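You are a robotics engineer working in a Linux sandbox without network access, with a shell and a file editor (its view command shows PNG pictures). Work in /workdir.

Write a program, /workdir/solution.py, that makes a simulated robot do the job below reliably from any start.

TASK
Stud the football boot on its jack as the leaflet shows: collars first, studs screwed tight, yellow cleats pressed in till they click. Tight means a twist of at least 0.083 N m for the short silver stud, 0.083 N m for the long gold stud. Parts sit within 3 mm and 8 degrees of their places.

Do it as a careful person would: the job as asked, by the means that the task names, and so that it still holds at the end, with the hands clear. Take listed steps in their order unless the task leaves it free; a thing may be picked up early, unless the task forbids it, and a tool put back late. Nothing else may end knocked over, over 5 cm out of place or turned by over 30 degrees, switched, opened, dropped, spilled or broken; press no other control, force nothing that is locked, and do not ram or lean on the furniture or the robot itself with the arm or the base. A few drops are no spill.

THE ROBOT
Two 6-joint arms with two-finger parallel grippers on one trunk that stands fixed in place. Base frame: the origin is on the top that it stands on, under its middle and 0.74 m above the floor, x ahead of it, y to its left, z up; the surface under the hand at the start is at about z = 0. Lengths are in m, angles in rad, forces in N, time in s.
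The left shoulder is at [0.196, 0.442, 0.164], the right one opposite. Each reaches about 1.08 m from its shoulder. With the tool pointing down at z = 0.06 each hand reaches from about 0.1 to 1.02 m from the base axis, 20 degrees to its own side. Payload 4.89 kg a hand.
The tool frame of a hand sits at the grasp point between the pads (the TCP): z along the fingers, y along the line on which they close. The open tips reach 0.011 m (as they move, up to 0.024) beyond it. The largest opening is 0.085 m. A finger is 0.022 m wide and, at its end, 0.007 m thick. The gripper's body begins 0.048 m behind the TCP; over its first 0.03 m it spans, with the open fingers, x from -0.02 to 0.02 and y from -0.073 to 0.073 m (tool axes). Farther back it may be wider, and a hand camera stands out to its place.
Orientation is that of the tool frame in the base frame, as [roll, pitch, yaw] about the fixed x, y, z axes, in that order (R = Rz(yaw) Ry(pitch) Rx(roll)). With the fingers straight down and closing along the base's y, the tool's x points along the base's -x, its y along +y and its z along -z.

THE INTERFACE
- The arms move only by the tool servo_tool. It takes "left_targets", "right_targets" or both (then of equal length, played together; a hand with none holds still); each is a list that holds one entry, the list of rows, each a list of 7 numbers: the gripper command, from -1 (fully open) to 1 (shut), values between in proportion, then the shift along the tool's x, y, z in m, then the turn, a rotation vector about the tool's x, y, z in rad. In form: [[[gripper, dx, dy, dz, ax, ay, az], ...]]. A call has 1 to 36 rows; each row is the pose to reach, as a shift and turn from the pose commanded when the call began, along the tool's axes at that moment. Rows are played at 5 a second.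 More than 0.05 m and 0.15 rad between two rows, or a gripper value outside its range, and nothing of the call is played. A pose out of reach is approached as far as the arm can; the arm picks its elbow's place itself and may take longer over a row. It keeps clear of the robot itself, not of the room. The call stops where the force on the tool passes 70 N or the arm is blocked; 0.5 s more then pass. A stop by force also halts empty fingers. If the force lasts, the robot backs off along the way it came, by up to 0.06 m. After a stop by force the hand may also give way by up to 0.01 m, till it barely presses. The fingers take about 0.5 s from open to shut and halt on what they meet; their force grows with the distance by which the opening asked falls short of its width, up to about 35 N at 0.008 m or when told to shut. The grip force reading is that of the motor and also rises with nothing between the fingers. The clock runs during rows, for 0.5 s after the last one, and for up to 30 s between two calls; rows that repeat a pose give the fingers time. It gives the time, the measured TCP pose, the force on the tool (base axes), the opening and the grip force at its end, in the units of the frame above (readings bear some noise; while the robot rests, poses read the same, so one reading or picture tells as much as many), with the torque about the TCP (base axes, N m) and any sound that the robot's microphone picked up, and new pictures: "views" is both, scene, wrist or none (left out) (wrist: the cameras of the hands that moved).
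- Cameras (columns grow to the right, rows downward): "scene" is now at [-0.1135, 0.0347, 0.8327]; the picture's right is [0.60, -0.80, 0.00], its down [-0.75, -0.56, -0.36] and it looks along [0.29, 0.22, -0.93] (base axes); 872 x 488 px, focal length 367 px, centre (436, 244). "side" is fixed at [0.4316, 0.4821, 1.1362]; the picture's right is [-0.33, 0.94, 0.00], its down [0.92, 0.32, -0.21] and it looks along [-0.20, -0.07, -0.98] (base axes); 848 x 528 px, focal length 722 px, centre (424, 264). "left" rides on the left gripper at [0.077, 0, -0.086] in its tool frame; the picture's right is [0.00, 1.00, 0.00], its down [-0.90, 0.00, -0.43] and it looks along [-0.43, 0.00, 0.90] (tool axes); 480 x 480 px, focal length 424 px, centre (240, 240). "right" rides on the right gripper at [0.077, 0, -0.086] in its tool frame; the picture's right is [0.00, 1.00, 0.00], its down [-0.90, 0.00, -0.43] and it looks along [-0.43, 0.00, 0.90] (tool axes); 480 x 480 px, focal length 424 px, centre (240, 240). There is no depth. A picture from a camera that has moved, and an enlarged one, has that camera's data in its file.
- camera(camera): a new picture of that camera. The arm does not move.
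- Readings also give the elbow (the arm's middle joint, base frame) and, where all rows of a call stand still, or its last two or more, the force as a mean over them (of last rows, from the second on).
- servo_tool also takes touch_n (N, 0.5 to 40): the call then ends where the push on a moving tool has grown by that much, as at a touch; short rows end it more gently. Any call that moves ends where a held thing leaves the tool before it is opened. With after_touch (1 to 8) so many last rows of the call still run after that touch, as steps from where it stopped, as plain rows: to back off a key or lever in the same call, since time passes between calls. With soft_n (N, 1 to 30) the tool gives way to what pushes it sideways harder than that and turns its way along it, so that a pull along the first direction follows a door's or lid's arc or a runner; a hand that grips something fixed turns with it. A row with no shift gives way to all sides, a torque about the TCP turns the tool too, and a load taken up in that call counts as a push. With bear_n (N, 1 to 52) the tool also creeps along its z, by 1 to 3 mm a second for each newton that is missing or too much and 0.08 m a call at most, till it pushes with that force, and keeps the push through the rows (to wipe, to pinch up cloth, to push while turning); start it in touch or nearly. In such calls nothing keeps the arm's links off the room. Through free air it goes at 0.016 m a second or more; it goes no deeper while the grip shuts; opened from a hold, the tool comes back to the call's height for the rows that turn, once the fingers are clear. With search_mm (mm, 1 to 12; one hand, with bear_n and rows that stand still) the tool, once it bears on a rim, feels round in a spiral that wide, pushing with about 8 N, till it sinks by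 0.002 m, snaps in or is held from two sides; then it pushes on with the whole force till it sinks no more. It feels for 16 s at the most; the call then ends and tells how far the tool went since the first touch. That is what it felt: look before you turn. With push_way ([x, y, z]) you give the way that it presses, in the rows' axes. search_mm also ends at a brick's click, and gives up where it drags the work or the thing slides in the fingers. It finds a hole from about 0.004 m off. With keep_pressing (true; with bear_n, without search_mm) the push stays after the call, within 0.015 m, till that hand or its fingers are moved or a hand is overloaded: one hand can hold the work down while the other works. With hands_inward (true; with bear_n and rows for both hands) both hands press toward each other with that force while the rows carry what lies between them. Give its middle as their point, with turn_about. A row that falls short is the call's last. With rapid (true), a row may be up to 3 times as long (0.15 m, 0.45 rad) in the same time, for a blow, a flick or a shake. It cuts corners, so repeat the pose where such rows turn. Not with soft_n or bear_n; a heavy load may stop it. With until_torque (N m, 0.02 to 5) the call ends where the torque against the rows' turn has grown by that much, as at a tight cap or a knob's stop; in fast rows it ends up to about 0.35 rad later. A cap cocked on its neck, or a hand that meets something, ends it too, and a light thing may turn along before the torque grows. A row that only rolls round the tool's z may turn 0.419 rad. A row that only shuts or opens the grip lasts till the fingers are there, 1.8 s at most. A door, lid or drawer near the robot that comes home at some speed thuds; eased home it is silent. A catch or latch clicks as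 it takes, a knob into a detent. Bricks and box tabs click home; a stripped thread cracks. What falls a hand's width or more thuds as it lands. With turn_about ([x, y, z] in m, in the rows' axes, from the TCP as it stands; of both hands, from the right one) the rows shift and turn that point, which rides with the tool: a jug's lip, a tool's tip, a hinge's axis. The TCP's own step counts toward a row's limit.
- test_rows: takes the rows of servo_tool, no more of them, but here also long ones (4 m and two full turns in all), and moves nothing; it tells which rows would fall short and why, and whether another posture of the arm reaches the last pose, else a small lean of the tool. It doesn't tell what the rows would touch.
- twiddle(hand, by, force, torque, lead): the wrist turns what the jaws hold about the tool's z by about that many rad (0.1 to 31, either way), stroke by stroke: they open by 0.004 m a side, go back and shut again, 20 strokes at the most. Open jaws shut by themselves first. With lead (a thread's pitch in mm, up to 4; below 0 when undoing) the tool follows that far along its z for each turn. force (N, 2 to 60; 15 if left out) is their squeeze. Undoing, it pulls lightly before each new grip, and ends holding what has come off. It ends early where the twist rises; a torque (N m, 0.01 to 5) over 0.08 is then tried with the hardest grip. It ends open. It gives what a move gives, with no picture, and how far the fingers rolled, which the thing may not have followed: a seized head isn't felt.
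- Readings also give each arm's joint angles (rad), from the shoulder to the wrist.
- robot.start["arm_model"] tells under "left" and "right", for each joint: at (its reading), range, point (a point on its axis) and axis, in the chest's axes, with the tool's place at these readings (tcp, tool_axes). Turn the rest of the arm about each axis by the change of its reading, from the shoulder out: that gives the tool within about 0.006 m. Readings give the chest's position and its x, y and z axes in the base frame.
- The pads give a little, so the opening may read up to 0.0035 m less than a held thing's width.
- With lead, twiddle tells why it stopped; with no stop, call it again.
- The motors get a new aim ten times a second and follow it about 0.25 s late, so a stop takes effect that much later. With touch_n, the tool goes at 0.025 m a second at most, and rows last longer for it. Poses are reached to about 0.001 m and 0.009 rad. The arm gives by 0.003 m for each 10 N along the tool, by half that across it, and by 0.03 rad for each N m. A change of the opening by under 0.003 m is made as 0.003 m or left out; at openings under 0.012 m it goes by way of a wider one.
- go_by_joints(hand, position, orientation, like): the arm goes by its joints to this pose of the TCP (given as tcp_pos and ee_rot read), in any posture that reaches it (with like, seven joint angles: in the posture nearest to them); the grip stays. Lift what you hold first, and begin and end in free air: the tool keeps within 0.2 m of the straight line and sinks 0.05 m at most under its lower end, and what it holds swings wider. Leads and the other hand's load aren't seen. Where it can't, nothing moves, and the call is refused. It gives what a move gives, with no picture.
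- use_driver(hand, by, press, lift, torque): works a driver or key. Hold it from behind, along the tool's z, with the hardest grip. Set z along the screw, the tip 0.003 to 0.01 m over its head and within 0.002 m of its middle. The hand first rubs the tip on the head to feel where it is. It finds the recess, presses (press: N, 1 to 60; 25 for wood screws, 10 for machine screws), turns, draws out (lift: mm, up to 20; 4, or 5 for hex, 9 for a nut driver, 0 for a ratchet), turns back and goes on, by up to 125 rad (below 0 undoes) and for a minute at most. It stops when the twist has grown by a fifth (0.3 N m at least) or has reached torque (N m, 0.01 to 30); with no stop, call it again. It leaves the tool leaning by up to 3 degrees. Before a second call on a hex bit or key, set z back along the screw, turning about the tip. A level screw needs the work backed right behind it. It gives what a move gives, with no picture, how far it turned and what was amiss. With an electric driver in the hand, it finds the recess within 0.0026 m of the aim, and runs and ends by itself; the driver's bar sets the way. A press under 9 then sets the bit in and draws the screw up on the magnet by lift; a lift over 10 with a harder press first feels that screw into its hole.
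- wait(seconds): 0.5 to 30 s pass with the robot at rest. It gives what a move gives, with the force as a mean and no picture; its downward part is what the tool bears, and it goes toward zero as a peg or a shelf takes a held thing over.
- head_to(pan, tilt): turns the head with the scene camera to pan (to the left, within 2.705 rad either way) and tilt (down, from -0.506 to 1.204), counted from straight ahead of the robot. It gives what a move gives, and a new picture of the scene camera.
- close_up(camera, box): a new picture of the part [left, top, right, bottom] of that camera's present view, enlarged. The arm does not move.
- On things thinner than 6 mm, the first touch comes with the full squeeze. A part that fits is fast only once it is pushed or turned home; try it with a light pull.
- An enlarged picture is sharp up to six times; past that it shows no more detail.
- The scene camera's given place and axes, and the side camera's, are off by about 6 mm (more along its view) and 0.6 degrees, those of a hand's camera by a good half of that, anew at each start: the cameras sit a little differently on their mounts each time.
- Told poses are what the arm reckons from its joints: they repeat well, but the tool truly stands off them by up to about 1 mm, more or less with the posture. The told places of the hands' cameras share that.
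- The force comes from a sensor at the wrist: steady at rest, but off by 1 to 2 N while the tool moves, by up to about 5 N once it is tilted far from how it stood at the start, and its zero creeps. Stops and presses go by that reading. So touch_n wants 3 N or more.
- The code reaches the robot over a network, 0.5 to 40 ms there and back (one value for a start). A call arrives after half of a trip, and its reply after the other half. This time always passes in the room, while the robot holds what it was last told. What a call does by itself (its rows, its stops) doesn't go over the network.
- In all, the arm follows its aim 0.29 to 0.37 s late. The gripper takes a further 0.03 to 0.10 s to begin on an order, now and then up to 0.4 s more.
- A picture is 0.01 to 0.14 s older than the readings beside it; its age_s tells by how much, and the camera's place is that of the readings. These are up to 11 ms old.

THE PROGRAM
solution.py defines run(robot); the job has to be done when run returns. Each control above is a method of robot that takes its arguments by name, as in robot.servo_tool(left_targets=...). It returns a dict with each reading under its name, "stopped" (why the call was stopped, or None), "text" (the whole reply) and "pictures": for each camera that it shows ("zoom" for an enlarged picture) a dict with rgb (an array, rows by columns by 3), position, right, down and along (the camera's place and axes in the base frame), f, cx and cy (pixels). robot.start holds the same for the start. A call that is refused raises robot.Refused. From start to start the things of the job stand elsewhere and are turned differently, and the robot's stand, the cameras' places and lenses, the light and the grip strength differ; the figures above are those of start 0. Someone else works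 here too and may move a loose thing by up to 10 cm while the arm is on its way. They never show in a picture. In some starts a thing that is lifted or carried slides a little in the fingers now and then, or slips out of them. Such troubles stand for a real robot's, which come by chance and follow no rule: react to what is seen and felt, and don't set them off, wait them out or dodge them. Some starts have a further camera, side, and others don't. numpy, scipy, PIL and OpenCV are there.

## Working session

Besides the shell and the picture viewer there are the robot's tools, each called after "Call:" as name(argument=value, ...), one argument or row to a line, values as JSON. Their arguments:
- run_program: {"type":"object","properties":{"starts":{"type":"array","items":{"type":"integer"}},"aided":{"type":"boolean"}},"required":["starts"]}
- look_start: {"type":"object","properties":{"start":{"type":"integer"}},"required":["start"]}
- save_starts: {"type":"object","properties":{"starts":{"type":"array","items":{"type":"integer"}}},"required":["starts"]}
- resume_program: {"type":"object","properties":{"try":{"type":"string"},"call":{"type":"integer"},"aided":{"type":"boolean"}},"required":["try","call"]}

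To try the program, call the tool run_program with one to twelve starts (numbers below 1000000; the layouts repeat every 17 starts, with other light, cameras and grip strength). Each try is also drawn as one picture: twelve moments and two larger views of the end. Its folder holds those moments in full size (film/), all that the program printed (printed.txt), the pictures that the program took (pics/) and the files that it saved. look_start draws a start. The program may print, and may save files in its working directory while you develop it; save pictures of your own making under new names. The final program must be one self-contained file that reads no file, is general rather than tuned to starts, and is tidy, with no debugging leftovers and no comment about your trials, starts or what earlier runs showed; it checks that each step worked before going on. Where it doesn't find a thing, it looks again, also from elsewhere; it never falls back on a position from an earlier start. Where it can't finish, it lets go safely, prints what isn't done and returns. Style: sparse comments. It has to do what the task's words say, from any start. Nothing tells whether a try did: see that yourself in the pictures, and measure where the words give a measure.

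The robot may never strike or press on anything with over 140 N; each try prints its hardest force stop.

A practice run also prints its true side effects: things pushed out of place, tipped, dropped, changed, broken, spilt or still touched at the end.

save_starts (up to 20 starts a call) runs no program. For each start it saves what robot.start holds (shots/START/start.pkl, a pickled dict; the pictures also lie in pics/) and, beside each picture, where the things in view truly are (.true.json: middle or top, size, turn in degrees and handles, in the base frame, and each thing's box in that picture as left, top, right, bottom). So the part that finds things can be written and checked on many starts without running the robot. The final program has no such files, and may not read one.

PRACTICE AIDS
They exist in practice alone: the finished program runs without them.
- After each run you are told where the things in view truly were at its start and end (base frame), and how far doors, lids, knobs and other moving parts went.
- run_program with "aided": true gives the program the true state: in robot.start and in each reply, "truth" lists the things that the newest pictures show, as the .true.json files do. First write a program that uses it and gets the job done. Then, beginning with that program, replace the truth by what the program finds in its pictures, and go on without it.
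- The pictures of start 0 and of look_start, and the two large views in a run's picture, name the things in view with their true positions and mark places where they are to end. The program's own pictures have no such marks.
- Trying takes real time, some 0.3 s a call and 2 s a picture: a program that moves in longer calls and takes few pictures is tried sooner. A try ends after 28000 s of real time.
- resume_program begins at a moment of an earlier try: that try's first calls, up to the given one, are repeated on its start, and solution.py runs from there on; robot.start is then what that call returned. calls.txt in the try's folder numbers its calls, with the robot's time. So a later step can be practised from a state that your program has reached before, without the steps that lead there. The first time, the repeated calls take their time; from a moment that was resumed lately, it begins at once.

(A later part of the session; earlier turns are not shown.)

```bash
cd /workdir && cat lib/m_job.py && cat lib/h_bench.py
```

```text
# ----------------------------------------------------------------- the job

AWKWARD, PATIENCE = 8, 40


class Job(Fitter):
    def look_round(self, point):
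        """Looks for a part where it was last, and then round there."""
        spot, known = self.bench.below(point) + 6 * MM * Z, len(self.bench.parts)
        self.inspect(spot)
        if len(self.bench.parts) == known:
            self.hunt([self.wide(self.overlook(spot, 0.36))], 5)

    def search(self):
        """Looks over the bench again from other places, and then into what these didn't show."""
        bench, (x, y) = self.bench, self.chance.uniform(-0.05, 0.03, 2)
        ys = [T[1, 3] for T in (bench.holder, bench.tray)]
        views = self.sweep(np.linspace(max(ys) + 0.07, min(ys) - 0.1, 4) + y, (0.22 + x, 0.39 + x), 0)
        self.hunt(views, 16)
        hidden = bench.below(ground(*BENCH, 0.02, 0.02).reshape(-1, 3).astype(float)) + 6 * MM * Z
        hidden = hidden[(np.min([block.distance(hidden) for block in bench.screens()], 0) > 4 * MM)
                        & (norm(hidden - bench.boot[:3, 3], axis=1) < 0.4)]
        for _ in range(8):
            for view in views:
                hidden = hidden[~view.sees(hidden, 10, bench.screens())]
            if not (len(hidden) and bench.missing()):
                break
            with suppress(Trouble):
                views = [self.wide(self.overlook(self.chance.choice(hidden), 0.3))]
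                self.hunt(views, 3)
        self.vain_searches += bool(bench.missing())
        note('searched', len(bench.missing()))

    def move_on(self, parts, seats):
        """Takes the handiest of some loose parts to a seat, or else lays one such that this can be done next."""
        limit = AWKWARD + 1.5 * max(self.relays - 1, 0)
        plans = [(self.plan(part, self.goals(seats, part), limit), part) for part in parts if not part.stages()]
        plans = [(plan.cost, part) for plan, part in plans if plan]
        part = min(plans, key=lambda plan: plan[0])[1] if plans else parts[0]
        goals = self.goals(seats, part)
        note('---', part.kind.name, part.middle() / MM, 'direct' if plans else 'relay', len(part.stages()))
        for R in part.stages():
            goals = self.places(part, R, goals)
        hand = self.take(part, goals, limit=limit + 1)
        for goals, ways in () if hand else self.detours(part, goals):
            if hand := self.take(part, goals, **ways):
                break
        if not hand:
            self.stuck.append(part.middle())
            for block in self.bench.others:
                block.trim(apply(part.T, part.kind.shape.corners))
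            self.forget(part)
            raise Trouble(f'a {part.kind.name} is out of reach')
        hand.lift()
        self.relays = 0 if self.put(hand, goals).seat else self.relays + 1

    def detours(self, part, goals):
        """Other goals for a part that can't be taken straight to these, each with a way to take it."""
        places = self.places(part, part.T[:3, :3], goals)
        if self.relays and not places:
            yield self.anywhere(part, np.eye(3)), {}
        places = places or self.anywhere(part, part.T[:3, :3])
        for ways in any_ways(part):
            yield places, ways

    def anywhere(self, part, R, cost=0):
        return [Goal(part.kind.laid(turn(yaw * DEG * Z) @ R, point), point[2], None, cost)
                for point in self.bench.free_points(part) for yaw in range(0, 360, 45)]

    def set_down(self, hand):
        """Puts the held part back where it came from, or else on a free place."""
        source = [hand.source] * (hand.source.seat not in self.bench.seats)
        self.put(hand, source + self.anywhere(hand.part, hand.source.T[:3, :3], 3))

    def step(self):
        """Does the next thing; tells whether there was any."""
        bench = self.bench
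        if bench is None:
            self.hunt(self.survey(), 40)
            return True
        loose = [part for part in bench.parts
                 if part.seat is None and sum(norm(point - part.middle()) < 0.01 for point in self.stuck) < 3]
        at_hand = {part.kind for part in bench.parts if part.seat and not part.seat.fast} - {COLLAR}
        unfinished = [seat for seat in bench.seats
                      if seat.kinds[0] in at_hand and not seat.fast and (not seat.below or bench.on(seat.below))]
        if holding := [hand for hand in self.hands if hand.part]:
            self.set_down(holding[0])
        elif self.lost:
            self.look_round(self.lost.pop())
        elif lying := [part for part in loose if part.kind is not COLLAR]:
            self.move_on(lying, bench.stands)
        elif loose:
            self.move_on(loose, bench.seats)
        elif bench.missing() and self.vain_searches < 5:
            self.search()
        elif unfinished:
            self.fit([seat for seat in unfinished if seat.kinds == unfinished[0].kinds])
        else:
            return False
        return True

    def recover(self):
        """After a trouble: notes what was tried and what was lost, and frees the empty hands."""
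        self.troubles += 1
        self.shunned += [self.trying] * (self.trying is not None)
        self.trying = None
        for hand in self.hands:
            if hand.part and hand.empty():
                hand.part.T = hand.at() @ hand.hold
                self.forget(hand.part)
                hand.part = None
            with suppress(Trouble):
                if not (hand.part or hand.empty()) and hand.opening < hand.width() - 2 * MM:
                    hand.grip(hand.width() + PLAY)
                retreat = back(hand.aim, STANDOFF)
                here, behind = arm_room(hand.name, [hand.aim, retreat], hand.balls(), self.blocks(hand))[0]
                if here < 0.015 and behind > max(here, 0) and not hand.part:
                    hand.go(retreat, 0.015)

    def clear_away(self):
        """Lets go of what is held, and takes the hands out of the way."""
        for _, hand in itertools.product(range(3), sorted(self.hands, key=lambda hand: hand.part is None)):
            try:
                if hand.part:
                    self.set_down(hand)
                self.park(hand)
            except FAULTS:
                self.recover()

    def undone(self):
        if self.bench is None:
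            return ['everything: the holder, the tray or the boot was not found']
        left = [seat.kinds[0] for seat in self.bench.seats
                if not (self.bench.on(seat) if seat.kinds == (COLLAR,) else seat.fast)]
        return [f'{left.count(kind)} of {kind.count} {kind.name}s' for kind in KINDS if kind in left]

    def work(self):
        for _ in range(200):
            save(self)  # DEV
            try:
                if self.troubles >= PATIENCE or not self.step():
                    break
            except FAULTS as fault:
                print('Held up:', fault)
                note('TROUBLE', str(fault)[:90]); isinstance(fault, Trouble) or traceback.print_exc()
                self.recover()
        self.clear_away()
        undone = self.undone()
        print('Not done: ' + ', '.join(undone) if undone else 'The boot is studded.')


def run(robot):
    Job(robot).work()


# ------------------------------------------------------------------- bench

HOLE = Outline([ring(2.8, 0)], 0.4)
SLOT = Outline([oblong(13, 5, 0)], 0.4)
BORE = Outline([ring(2.65, INSERT_TOP - SOLE)], 0.4)


class Seat:
    """A place for a part, and the mark that shows where it is."""

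    def __init__(self, fixture, point, kinds, mark, below=None):
        self.T, self.kinds, self.mark, self.below = fixture @ pose(np.array(point) * MM), kinds, mark, below
        self.yaws = np.arange(0, 360, 180 if CLEAT in kinds else 15) * DEG
        self.fast, self.turned, self.play = False, 0.0, (5 if below else 2.5) * MM

    def poses(self):
        return rolled(self.T, self.yaws)


class Bench:
    """What is known of the things on the bench."""

    def __init__(self, holder, tray, boot):
        self.holder, self.tray, self.boot = holder, tray, boot
        self.parts, self.others, self.skirts, self.blanks = [], [], [], []
        plate, pegs, last = holder_blocks(holder), tray_blocks(tray), boot_blocks(boot)
        self.fixtures, self.upper = [*plate, *pegs, *last], last[:4]
        self.tops = [*plate, pegs[0], *pegs[1::2], last[-2], *self.upper]
        self.inserts = [Block(drum(4.6, 0, 4.1) + np.array(p) * MM, boot) for p in FRONT + HEEL]
        self.stands = ([Seat(holder, p, (SILVER, GOLD), HOLE) for p in HOLES]
                       + [Seat(holder, p, (CLEAT,), SLOT) for p in HOLDER_SLOTS])
        collars = [Seat(boot, p, (COLLAR,), BORE) for p in FRONT + HEEL]
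        studs = [Seat(boot, p + 7 * Z, (SILVER if p in FRONT else GOLD,), BORE, below)
                 for p, below in zip(FRONT + HEEL, collars)]
        self.seats = collars + studs + [Seat(boot, p, (CLEAT,), SLOT) for p in SOLE_SLOTS]

    def screens(self, *without):
        return [*TRUNK, *self.fixtures, *self.inserts, *self.others,
                *[part.block() for part in self.parts if part not in without]]

    def blocks(self, *without):
        return self.screens(*without) + self.skirts

    def add(self, part):
        self.parts.append(part)
        rest = [skirt.points[norm((skirt.points - part.middle())[:, :2], axis=1) > 0.02] for skirt in self.skirts]
        self.skirts = [Heap(points, 2 * MM) for points in rest if len(points) > 8]

    def below(self, points):
        """The points let down on the top under each."""
        levels = np.zeros(points.shape[:-1])
        for top in self.tops:
            z, near = top.high[2], ((points > top.low) & (points < top.high))[..., :2].all(-1)
            over = np.array(near & (points[..., 2] > z - 0.02))
            over[over] = top.distance(points[over] * [1, 1, 0] + (z - MM) * Z) < 0
            levels = np.where(over, np.maximum(levels, z), levels)
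        return points * [1, 1, 0] + levels[..., None] * Z

    def free_points(self, part):
        """Points on and round the holder where a part can be laid."""
        grid = np.r_[-0.2, -0.15, -0.065:0.07:0.043, 0.15, 0.2]
        points = self.below(apply(self.holder, np.array([(x, y, 0.02) for x in grid for y in grid])))
        balls = np.c_[points + 0.03 * Z, np.full(len(points), 0.026)][:, None].repeat(PAD_BALLS + 1, 1)
        free = (room(self.blocks(part), balls)[0] > 0) & (points[:, 0] > 0.12) & (points[:, 2] < 0.02)
        return [p for p in points[free] if all(norm(seat.T[:3, 3] - p) > 0.015 for seat in self.stands)]

    def on(self, seat):
        return next((part for part in self.parts if part.seat is seat), None)

    def vacant(self, seat, without=None):
        return all(part is without or part.seat is not None and part.seat is not seat
                   or norm(part.middle() - seat.T[:3, 3]) > 0.022 for part in self.parts)

    def missing(self):
        return [kind for kind in KINDS if sum(part.kind is kind for part in self.parts) < kind.count]

    def spots(self, views):
        """Places that may hold a part, as (likelihood, point, kinds)."""
        found = []
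        sole = np.r_[np.min([b.low for b in self.upper], 0), np.max([b.high for b in self.upper], 0)]
        for grid, screens in ((ground(*BENCH, 1.25 * MM, 0.02), self.others + self.upper),
                              (ground(sole[[0, 3]], sole[[1, 4]], 1.25 * MM, SOLE * MM), [])):
            grid = np.float32(self.below(grid) + 6 * MM * Z)
            signs = mosaic(views, grid, part_signs, screens)
            for part in self.parts:
                signs *= (norm((grid - part.middle())[..., :2], axis=-1, keepdims=True) / 0.014).clip(0, 1) ** 2
            for sign, kinds, usual in zip(signs.transpose(2, 0, 1), ((SILVER, GOLD), (GOLD, CLEAT), (COLLAR,)),
                                          (0.08, 0.15, 0.3)):
                peaks = (sign == ndimage.maximum_filter(sign, 11)) & (sign > 0.2 * usual)
                points, likelihood = grid[peaks].astype(float), sign[peaks] / usual
                for skirt in self.skirts:
                    likelihood[skirt.distance(points) < 0] *= 0.6
                if kinds[0] is not COLLAR:
                    likelihood *= np.where(points[:, 2] > 0.01, 0.55, 1)
                    likelihood /= np.maximum(norm(points - self.holder[:3, 3], axis=1) / 0.35, 1) ** 2
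                found += [(s, p, kinds) for s, p in zip(likelihood, points) if screens or p[2] > 0.1]
        return found

    def identify(self, view, spot):
        """The part, not yet known, that a picture shows at a spot, if any."""
        fits, near = [], view.around(spot, 0.035, 0.3 * MM)
        for kind in KINDS:
            seats = [seat for seat in self.stands + self.seats
                     if kind in seat.kinds and kind is not COLLAR and norm(seat.T[:3, 3] - spot) < 0.02]
            laid = [kind.laid(R, self.below(spot)) for R in kind.rests]
            guesses = [(laid, None)] + [([T for T in laid if abs(T[2, 2]) < 0.5], None)] * (kind in STUDS)
            guesses += [([shifted(T, 3 * MM * Z * bool(seat.below)) for T in seat.poses()[:4]], seat) for seat in seats]
            for poses, seat in guesses:
                part = sight(kind, poses, view, 0.002 if seat else 0.011, seat, 0.77)
                aside = min([norm((s.T - part.T)[:2, 3]) / s.play for s in seats if part.T[2, 2] > 0.99] or [np.inf])
                afloat = not seat and aside < 1
                beneath = self.on(seat.below) if seat and seat.below else None
                known = any(norm((other.middle() - part.middle()) * [1, 1, 0.3]) < 6 * MM
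                            for other in self.parts if other is not beneath)
                if afloat or known or not part.shows(view):
                    continue
                if kind not in STUDS or aside < 3 or part.like_stud(view):
                    fits.append((evidence(kind.shape, part.T, near) * (1.2 if aside < 1 else 1), part))
        if not fits:
            return None
        part = max(fits, key=lambda fit: fit[0])[1]
        if part.seat is None:
            self.settle(part, view)
            axis = apply(part.T, np.outer((-0.7 * part.kind.depth, 0, 8 * MM), Z))
            if part.kind is not COLLAR and any(block.distance(axis).min() < -MM for block in self.fixtures):
                return None
        return part

    def settle(self, part, view):
        """Moves a loose part along the line of sight to the top that it rests on."""
        kind, near, fits = part.kind, view.around(part.middle(), 0.024, 0.3 * MM), []
        lowest = apply(part.T, kind.shape.corners)[:, 2].min()
        for level in {0, *[round(top.high[2], 4) for top in self.tops]}:
            rise = (level - lowest) * (abs(level - lowest) > 1.5 * MM)
            T = shifted(part.T, view.on_level(view.project(part.middle()), part.middle()[2] + rise) - part.middle())
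            if abs(self.below(apply(T, kind.middle) + ring(2 * MM, 0, 6))[:, 2].max() - level) < MM:
                T = refine([(kind.shape, near)], T, [MM, MM, 0, 0, 0, 0]) if rise else T
                fits.append((match(kind.shape, T, near), T))
        part.T = max(fits or [(0, part.T)], key=lambda fit: fit[0])[1]

    def floor(self, part):
        """The level that the fingertips have to stay above at a part."""
        lowest = part.T[2, 3] if part.seat else apply(part.T, part.kind.shape.corners)[:, 2].min()
        return max(lowest, self.below(part.middle())[2])
```

```bash
cd /workdir && cat lib/l_fit.py && cat lib/i_plans.py && cat lib/f_hand.py
```

```text
# --------------------------------------------------------------- fastening

TIGHT = 0.083
FLAT, ACROSS, CORNERS = 60 * DEG, 13 * MM, 15 * MM
THREAD_TURN = 37


class Spanner:
    """A hand that holds a stud by its flats and turns it stroke by stroke."""

    def __init__(self, hand, goal, blocks):
        self.hand, self.seat, self.width = hand, goal.seat, hand.width()
        self.tool = pose(goal.T[:3, 3] + (tip_of(ACROSS) + 2.3 * MM) * Z, upright(hand.aim))
        rolls = np.arange(-360, 361, 5) * DEG
        stuck = rolls[arm_room(hand.name, rolled(self.tool, rolls), gripper_balls(0.02), blocks)[0] < MM]
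        self.low, self.high = stuck[stuck < 0].max() + 10 * DEG, stuck[stuck > 0].min() - 10 * DEG
        if self.high - self.low < FLAT + 0.7:
            raise Trouble('no room to turn a stud')
        self.angle, self.flats, self.planes = 0.0, 0.0, []
        self.mark_plane()

    def stroke(self, angle, **options):
        """Rolls forward and counts how far the stud followed; tells whether a torque stopped it."""
        stopped = self.hand.roll(angle, **options)
        T = self.hand.at()
        self.angle += (turn_of(self.tool[:3, :3].T @ T[:3, :3])[2] - self.angle + 0.3) % (2 * np.pi) - 0.3
        lag = FLAT / 2 - np.arccos(np.clip(self.hand.width() - self.width + ACROSS, ACROSS, CORNERS) / CORNERS)
        self.seat.turned += self.angle - lag - self.flats
        self.flats = self.angle - lag
        self.mark_plane()
        return stopped

    def mark_plane(self):
        """The stud's axis lies in the plane between the shut pads."""
        T = self.hand.at()
        self.planes.append([*T[:2, 1], T[:2, 1] @ (T - self.tool)[:2, 3]])

    def back_round(self):
        """Opens, and goes back to the first flats in reach, centred on the stud."""
        planes = np.vstack([self.planes[-4:], 0.2 * X, 0.2 * Y])
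        axis = shifted(self.tool, [*np.linalg.lstsq(planes[:, :2], planes[:, 2], rcond=None)[0], 0])
        self.flats = self.low + (self.flats - self.low) % FLAT
        self.hand.grip(CORNERS + 4.5 * MM)
        self.hand.roll(self.flats - self.angle)
        self.hand.go(rolled(axis, [self.flats])[0])
        self.angle = self.flats

    def run_down(self):
        """One long stroke; tells whether the twist rose."""
        self.back_round()
        self.hand.clasp(ACROSS)
        self.mark_plane()
        return self.stroke(self.high - self.angle, until_torque=0.06)

    def tighten(self):
        """Turns slowly till the pads ride up the corners; gives the most twist that the stud stood at rest."""
        self.back_round()
        zero, most = self.hand.twist(), 0.0
        self.hand.clasp(ACROSS)
        for _ in range(min(9, int((self.high - self.angle) / 0.1))):
            self.stroke(0.1)
            most = max(most, self.hand.twist() - zero)
            note('  tight', int(most * 1000), self.hand.width() / MM, self.seat.turned)
            if most > 1.6 * TIGHT or self.angle - self.flats > 0.1:
                break
        return most


class Fitter(Carrier):
    def start_stud(self, hand, goals):
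        """Sets the held stud in an insert and turns it till the thread has taken; gives its goal."""
        rolls, grasp = np.arange(-0.3, 2.3, 0.25), inverse(hand.hold)
        tools = [T for goal in goals for T in rolled(shifted(goal.T, 3 * MM * Z) @ grasp, rolls)]
        free = arm_room(hand.name, tools, gripper_balls(0.02), self.blocks(hand, *self.bench.parts))[0]
        free = free.reshape(len(goals), -1).min(1)
        goal, tool, _ = self.aim(hand, [goal._replace(cost=5 * (clear < MM)) for goal, clear in zip(goals, free)])
        tip = -hand.part.kind.depth * Z
        for T in probes(pose(apply(goal.T, tip) - upright(tool) @ apply(hand.hold, tip), upright(tool))):
            hand.go(shifted(T, RISE * Z), 0.02)
            idle = hand.bear(hand.aim)
            for _ in range(2):
                hand.push(idle + 3.5, T[2, 3])
                note('  set', (hand.at() - T)[:3, 3] / MM, hand.read('mean force')[2] - idle)
                hand.roll(0.6)
                hand.bear(hand.aim)
            if hand.tug(idle):
                goal.seat.turned = 1.2
                return goal
        raise Trouble('a stud does not take the thread')

    def screw(self, hand, goal):
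        """Screws a stud whose thread has taken down tight."""
        part, hand.part = hand.part, None
        part.T, part.seat = goal.T, goal.seat
        spanner, twists = Spanner(hand, goal, self.blocks(hand, *self.bench.parts)), []
        for _ in range(40):
            if twists or spanner.run_down():
                twist = spanner.tighten()
                twists += [twist] * int(twist > 0.6 * TIGHT)
            best = sum(sorted(twists)[-3:]) / 3
            if len(twists) > 5 or best > 1.35 * TIGHT or goal.seat.turned > 1.5 * THREAD_TURN:
                break
        note('screwed', np.array(twists) * 1000, goal.seat.turned, spanner.low / DEG, spanner.high / DEG)
        hand.grip(CORNERS + 4.5 * MM)
        hand.go(back(hand.aim, STANDOFF), 0.015)
        if best < TIGHT or goal.seat.turned < 0.85 * THREAD_TURN:
            raise Trouble('a stud does not go down tight')
        goal.seat.fast = True

    def press(self, hand, cleat):
        """Pushes a cleat that stands in its slot home with the shut fingertips."""
        top = pose(apply(cleat.T, (cleat.kind.shape.corners[:, 2].max() + tip_of(0)) * Z), upright(hand.aim))
        hand.grip(0)
        hand.go(shifted(top, 5 * MM * Z), 0.02)
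        hand.push(hand.bear(hand.aim) + 50, top[2, 3] - 0.025)
        cleat.seat.fast = hand.clicked()
        note('pressed', cleat.seat.fast, (hand.at() - top)[:3, 3] / MM, hand.read('mean force'))
        hand.go(back(top, STANDOFF), 0.015)
        if not cleat.seat.fast:
            raise Trouble('a cleat does not click')

    def fit(self, seats):
        """Fastens a stud or a cleat in one of these seats: one that stands there, or else one from the holder."""
        kind = seats[0].kinds[0]
        begun = [part for part in self.bench.parts if part.seat in seats]
        ways = dict(tilts=[0], jaws=kind.jaws[1::2])
        plans = [(self.plan(part, self.goals(seats, part), **ways), part)
                 for part in begun or self.bench.parts if part.kind is kind and part.seat and not part.seat.fast]
        part = min(plans, key=lambda plan: plan[0].cost if plan[0] else np.inf)[1]
        note('=== fit', kind.name, bool(begun))
        goals = self.goals(seats, part)
        hand = self.take(part, goals, **ways)
        if not hand:
            self.forget(part)
            raise Trouble(f'a {kind.name} is out of reach')
        if not (begun and hand.tug()):
            hand.lift()
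            if kind is CLEAT:
                self.press(hand, self.put(hand, goals))
            else:
                self.screw(hand, self.start_stud(hand, goals))
        elif kind is CLEAT:
            self.release(hand, hand.source).seat.fast = True
        else:
            self.screw(hand, hand.source._replace(T=hand.source.seat.T))
        self.trying = None


# ------------------------------------------------------------------ grasps

CLEAR, MARGIN, PLAY, STANDOFF = 1.3 * MM, 2.5 * MM, 8 * MM, 45 * MM
TILTS = np.arange(-50, 66, 5) * DEG
Goal = namedtuple('Goal', 'T floor seat cost', defaults=[0])
Plan = namedtuple('Plan', 'cost hand T grasp width')


def holds(part, floor, jaw, goal, tilts, offsets=(0,), core=None):
    """Tool poses in the part's frame, with the pads on its core and above the top both here and at its goal."""
    kind, span, found = part.kind, part.kind.shape.corners @ jaw, []
    if core is None:
        core = kind.core if part.T[2, 2] > -0.5 else kind.core.max() - kind.core
    centre, half, sideways = core.mean() * Z, np.ptp(core) / 2, (np.ptp(span) + PLAY) / 2 + 7 * MM
    centre = centre + jaw * ((span.min() + span.max()) / 2 - centre @ jaw)
    depth, slide = (a.ravel() * MM for a in np.meshgrid(np.arange(0, 9, 0.25), np.arange(-10, 10.1, 0.5)))
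    x, tipping = unit(np.cross(goal.T[2, :3], jaw) + 1e-9), part.T[2, :3] @ goal.T[2, :3] < 0.7
    drop = 1.5 * MM if not tipping else max(0.7 * kind.depth, 5 * MM) if goal.seat else 7 * MM
    for tilt in tilts:
        R = np.c_[x, jaw, np.cross(x, jaw)] @ turn(tilt * Y)
        if R[:, 2] @ part.T[2, :3] > -0.4 or tipping and goal.seat and tilt > 0.55:
            continue
        tips = centre + depth[:, None] * R[:, 2] + slide[:, None] * R[:, 0]
        here, there = (tips @ T[2, :3] + T[2, 3] - level - CLEAR - abs(T[2, :3] @ R[:, :2]) @ (11 * MM, sideways)
                       for T, level in ((part.T, floor), goal[:2]))
        cover = np.minimum(depth - half * abs(R[2, 2]), 11 * MM - abs(slide) - half * abs(R[2, 0]))
        cost = (2 * np.exp(-cover / (3 * MM)) + 0.2 * np.exp(-here.clip(0) / MM) + (there.clip(None, 0) / drop) ** 2
                + 30 * abs(slide) + 2 * tilt ** 2 * (not tipping))
        cost[(here < 0) | (there < -drop) | (cover < MM)] = np.inf
        for offset in offsets:
            best = (cost + 1000 * (abs(offset) - np.sign(offset) * slide).clip(0)).argmin()
            if cost[best] < np.inf:
                found.append((cost[best], pose(tips[best] - tip_of(np.ptp(span)) * R[:, 2], R)))
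    return found


def way_costs(name, tools, opening, blocks, margin=MARGIN):
    """How awkward it is to come in to each tool pose and to leave it; infinite where there is no room."""
    balls = gripper_balls(opening)
    balls[PAD_BALLS:, 3] += margin
    costs = np.where(joint_room(joints(name, tools)) > 0, 3 * (tools[:, 1, 3] * MIRROR[name][1] - 0.15).clip(0), np.inf)
    for up, out, weight in ((0, 0, 1), (0, STANDOFF, 0.2), (RISE, STANDOFF, 0.2), (0, 0.02, 0.1), (RISE, 0, 0.1)):
        left = np.flatnonzero(costs < np.inf)
        if left.size:
            poses = tools[left]
            poses[:, :3, 3] += up * Z - out * poses[:, :3, 2]
            least, crowding = arm_room(name, poses, balls, blocks)
            costs[left] += np.where(least > 0.7 * MM, weight * crowding, np.inf)
    return costs


def view_costs(tools, point, blocks):
    """A cost for each tool pose at whose approach the camera can't see the point."""
    eyes = np.array([(back(T, STANDOFF) @ MOUNT)[:3, 3] for T in tools])
    return 2.0 * np.any([block.hides(eyes, point) for block in blocks if block.high[2] > point[2] + 0.02], 0)


def release_pose(goal, grasp, opening):
    """The tool's pose for a goal, raised as far as the fingertips need, and by how much."""
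    tool = goal.T @ grasp
    lowest = (apply(tool, gripper_balls(opening)[:PAD_BALLS, :3])[:, 2]).min()
    lift = max(goal.floor + CLEAR - lowest, 0)
    return shifted(tool, lift * Z), lift


def any_ways(part):
    """Ever rougher ways to take a part that is only to be moved: with the pads' edge, askew, in a narrow gap."""
    start, edges = np.arctan2(part.T[1, 2], part.T[0, 2]), np.array([-8.5, -5, 5, 8.5]) * MM
    square, askew = ([part.T[:3, :3].T @ turn((start + yaw * DEG) * Z) @ turn(lean * DEG * Y)[:, 0]
                      for yaw in range(0, 360, step) for lean in (0, -10, 10)] for step in (90, 15))
    pads = ({}, dict(offsets=edges), dict(offsets=[0, *edges], core=np.array([2, 3]) * MM))
    ways = [{}, *[dict(jaws=jaws, **pad) for jaws in (square, askew) for pad in pads]]
    return ways + [dict(way, margin=margin) for margin in (0.5 * MM, -1.5 * MM) for way in ways[-3:]]


def probes(tool):
    """The pose, and poses beside it, first those toward and away from the camera."""
    across = unit(tool[:3, 1] * [1, 1, 0])
    steps = ((0, 0), (1, 0), (-1, 0), (0, 1), (0, -1), (2, 0), (-2, 0),
             (1, 1), (-1, -1), (1, -1), (-1, 1), (3, 0), (-3, 0))
    return [shifted(tool, 1.3 * MM * (u * np.cross(Z, across) + v * across)) for u, v in steps]


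# ------------------------------------------------------------------- hands

OPEN, RISE = 0.085, 0.012
MOUNT = pose((0.077, 0, -0.086), turn(-0.4445 * Y) @ turn(90 * DEG * Z))
PARK = {'left': pose((0.36, 0.7, 0.52), down(0.5)), 'right': pose((0.36, -0.7, 0.52), down(-0.5))}
PARKED = {name: idle_blocks(name, T) for name, T in PARK.items()}


def pad_strips(inner, root, length):
    """The edges of the grey strips on the finger pads, as the hand's camera sees them."""
    outer = inner + 5.08
    strip = np.array([(11, outer, root + 0.8 * length), (11, outer, root),
                      (11, inner, root), (11, inner, root + length)])
    return [strip, strip[::-1] * [1, -1, 1]]


def find_mount(pictures):
    """The camera's pose on the hand, from pictures of the two open fingers and of the shut ones."""
    left, right, closed = (View(v.rgb, MOUNT, v.f, v.centre) for v in pictures)
    backs = [[(7.5, y + 1.4, 17), (7.5, y - 1.4, 17)] for y in (-9.1, 9.1)]
    wide, shut, ends = (Outline(lines, 0.25, closed=False) for lines in (
        pad_strips(44.3, -26.3, 34), pad_strips(0.77, -13.3, 14) + 2 * backs, backs))
    sights, middle = [(wide, left), (wide, right)], shut.points.mean(0)
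    small, fits = closed.around(middle, 0.026, 0.2 * MM), []
    found = search(shut, [pose(unit(middle - small.eye) * k * MM) for k in range(-16, 17, 2)], small, 65)[:3]
    for (_, T, shift), roll in itertools.product(found, (-0.015, 0, 0.015)):
        T = shifted(T, small.T[:3, :2] @ shift * small.depth(apply(T, middle)) / small.f) @ pose(R=turn(roll * Z))
        T = refine([(shut, closed)], T, [3 * MM] * 3 + [0] * 3, reaches=(6, 4))
        T = refine([*sights, (shut, closed)], T, [3 * MM] * 3 + [0.01] * 3, reaches=(20, 12, 8, 5))
        T = refine(sights, T, [MM, MM, 0] + [0.005] * 3, reaches=(4, 3, 2))
        T = refine([(ends, closed)], T, [0, 0, 3 * MM, 0, 0, 0], reaches=(12, 6, 3))
        fits.append((min(match(shape, T, view) for shape, view in (*sights, (ends, closed))), inverse(T) @ MOUNT))
    return max(fits, key=lambda fit: fit[0])


class Hand:
    def __init__(self, robot, name):
        self.robot, self.name, self.reading = robot, name, robot.start
        self.aim, self.opening, self.mount = self.at(), OPEN, MOUNT
        self.part = self.hold = self.source = None

    def read(self, key):
        return np.array(self.reading[f'{self.name}_{key}'], float)

    def width(self):
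        return float(self.read('gripper_width').clip(0, OPEN))

    def at(self):
        return pose(self.read('tcp_pos'), Rotation.from_euler('xyz', self.read('ee_rot')).as_matrix())

    def play(self, poses, openings=None, **options):
        """Plays poses as rows; tells whether the touch or torque asked for ended them."""
        steps = list(zip(poses, openings or [self.opening] * len(poses)))
        while steps:
            count = next((i for i, (T, _) in enumerate(steps[:36]) if gap(self.aim, T)[1] > 2.9), 36)
            rows = [[1 - 2 * opening / OPEN, *D[:3, 3], *turn_of(D[:3, :3])]
                    for T, opening in steps[:count] for D in [inverse(self.aim) @ T]]
            try:
                self.reading = self.robot.servo_tool(**{f'{self.name}_targets': [np.array(rows).tolist()]}, **options)
            except self.robot.Refused as refusal:
                raise Trouble(str(refusal)) from refusal
            (self.aim, self.opening), steps = steps[:count][-1], steps[count:]
            stopped = self.reading['stopped']
            if 'out of reach' in self.reading['text'] or 'leant on' in self.reading['text']:
                stopped = 'the arm fell short or met something'
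            if stopped:
                self.aim = self.at()
                if 'asked' not in stopped:
                    raise Trouble(stopped)
            if self.part and self.empty():
                raise Trouble('a part slipped out')
            if stopped:
                return True
        return False

    def miss(self):
        """How far the tool is from its aim, where 1 is as far as it may be at rest in free air."""
        return max(np.divide(gap(self.aim, self.at()), (1.6 * MM, 0.015)))

    def move(self, poses):
        self.play([*poses, poses[-1]])
        if self.miss() > 1:
            self.play([self.aim] * 2)
        if (miss := self.miss()) > 1.2 and norm(self.read('ft_force')) < 12:
            self.aim = self.at()
            note('resync', miss)
        if miss > 3:
            raise Trouble('the arm was held up')

    def go(self, T, step=0.04):
        self.move(line(self.aim, T, step))

    def feel(self, T):
        """Goes slowly to a pose; tells whether something stopped it."""
        start, way = self.aim, (T - self.aim)[:3, 3]
        touched = self.play([*line(start, T, 4 * MM), T], touch_n=7)
        if touched:
            self.aim = between(start, T, (self.aim - start)[:3, 3] @ way / (way @ way))
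        return touched

    def bear(self, T):
        """Aims at a pose that may lie beyond a stop, and gives the upward force on the hand."""
        self.play([*line(self.aim, T, 4 * MM), T, T])
        return self.read('mean force')[2]

    def push(self, force, level):
        """Goes down in small steps till the upward force is this much or the aim is at this level."""
        while self.aim[2, 3] > level and self.read('mean force')[2] < force and not self.clicked():
            self.bear(shifted(self.aim, -1.7 * MM * Z))

    def clicked(self):
        return any(sound in str(self.reading.get('heard')) for sound in ('snap', 'click'))

    def tug(self, idle=np.inf):
        """Whether what the fingers hold resists a light pull; idle is the force read in free air."""
        rest = shifted(self.aim, (self.at() - self.aim)[2, 3] * Z)
        pulled = self.bear(shifted(rest, 3.5 * MM * Z))
        return min(self.bear(rest), idle) - pulled > 3

    def twist(self):
        """The torque about the vertical at rest, as a mean of some readings."""
        readings = []
        for _ in range(3):
            self.play([self.aim])
            readings.append(self.read('ft_torque')[2])
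        return np.mean(readings)

    def grip(self, opening):
        self.play([self.aim] * 3, [opening] * 3)

    def roll(self, angle, **options):
        """Rolls the tool about its own axis; tells whether a torque stopped it."""
        angles = np.linspace(0, angle, int(abs(angle) / 0.4) + 2)
        stopped = self.play(rolled(self.aim, [*angles[1:], angle]), **options)
        if stopped:
            self.play([self.aim] * 4)
            self.aim = self.at()
        return stopped

    def lift(self):
        self.go(shifted(self.aim, RISE * Z), 6 * MM)

    def clasp(self, width):
        self.play([self.aim] * 5, [width + 3 * MM] * 2 + [0] * 3)

    def empty(self):
        return self.width() < 3 * MM

    def look(self, box=None):
        """A picture of the hand's camera, or an enlarged part of it."""
        if box is None:
            reply = self.robot.camera(camera=self.name)
        else:
            reply = self.robot.close_up(camera=self.name, box=[float(b) for b in box])
        picture, T = next(iter(reply['pictures'].values())), self.at()
        return View(np.ascontiguousarray(picture['rgb']), T @ self.mount, picture['f'],
                    (picture['cx'] - 0.5, picture['cy'] - 0.5), finger_blocks(T, self.width()))

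    def zoom(self, points, border):
        """An enlarged picture that shows these points with a border round them."""
        view, points = View(None, self.at() @ self.mount, 423.83, (240, 240)), np.atleast_2d(points)
        uv = view.project(points)
        half = np.clip(np.ptp(uv, axis=0).max() / 2 + border * view.f / view.depth(points).min(), 40, 240)
        middle = np.clip((uv.min(0) + uv.max(0)) / 2, half, 480 - half)
        return self.look(np.rint([*(middle - half), *(middle + half)]))

    def calibrate(self):
        self.grip(0)
        closed = self.look((160, 265, 320, 425))
        self.grip(OPEN)
        quality, mount = find_mount([self.look((0, 275, 170, 445)), self.look((310, 275, 480, 445)), closed])
        if quality > 0.6:
            self.mount = mount

    def balls(self):
        """The gripper and what it holds, as balls in the tool frame."""
        balls = gripper_balls(self.width())
        if self.part is None:
            return balls
        corners = apply(self.hold, self.part.kind.shape.corners[::5])
        return np.vstack([balls, np.c_[corners, np.full(len(corners), 2 * MM)]])
```

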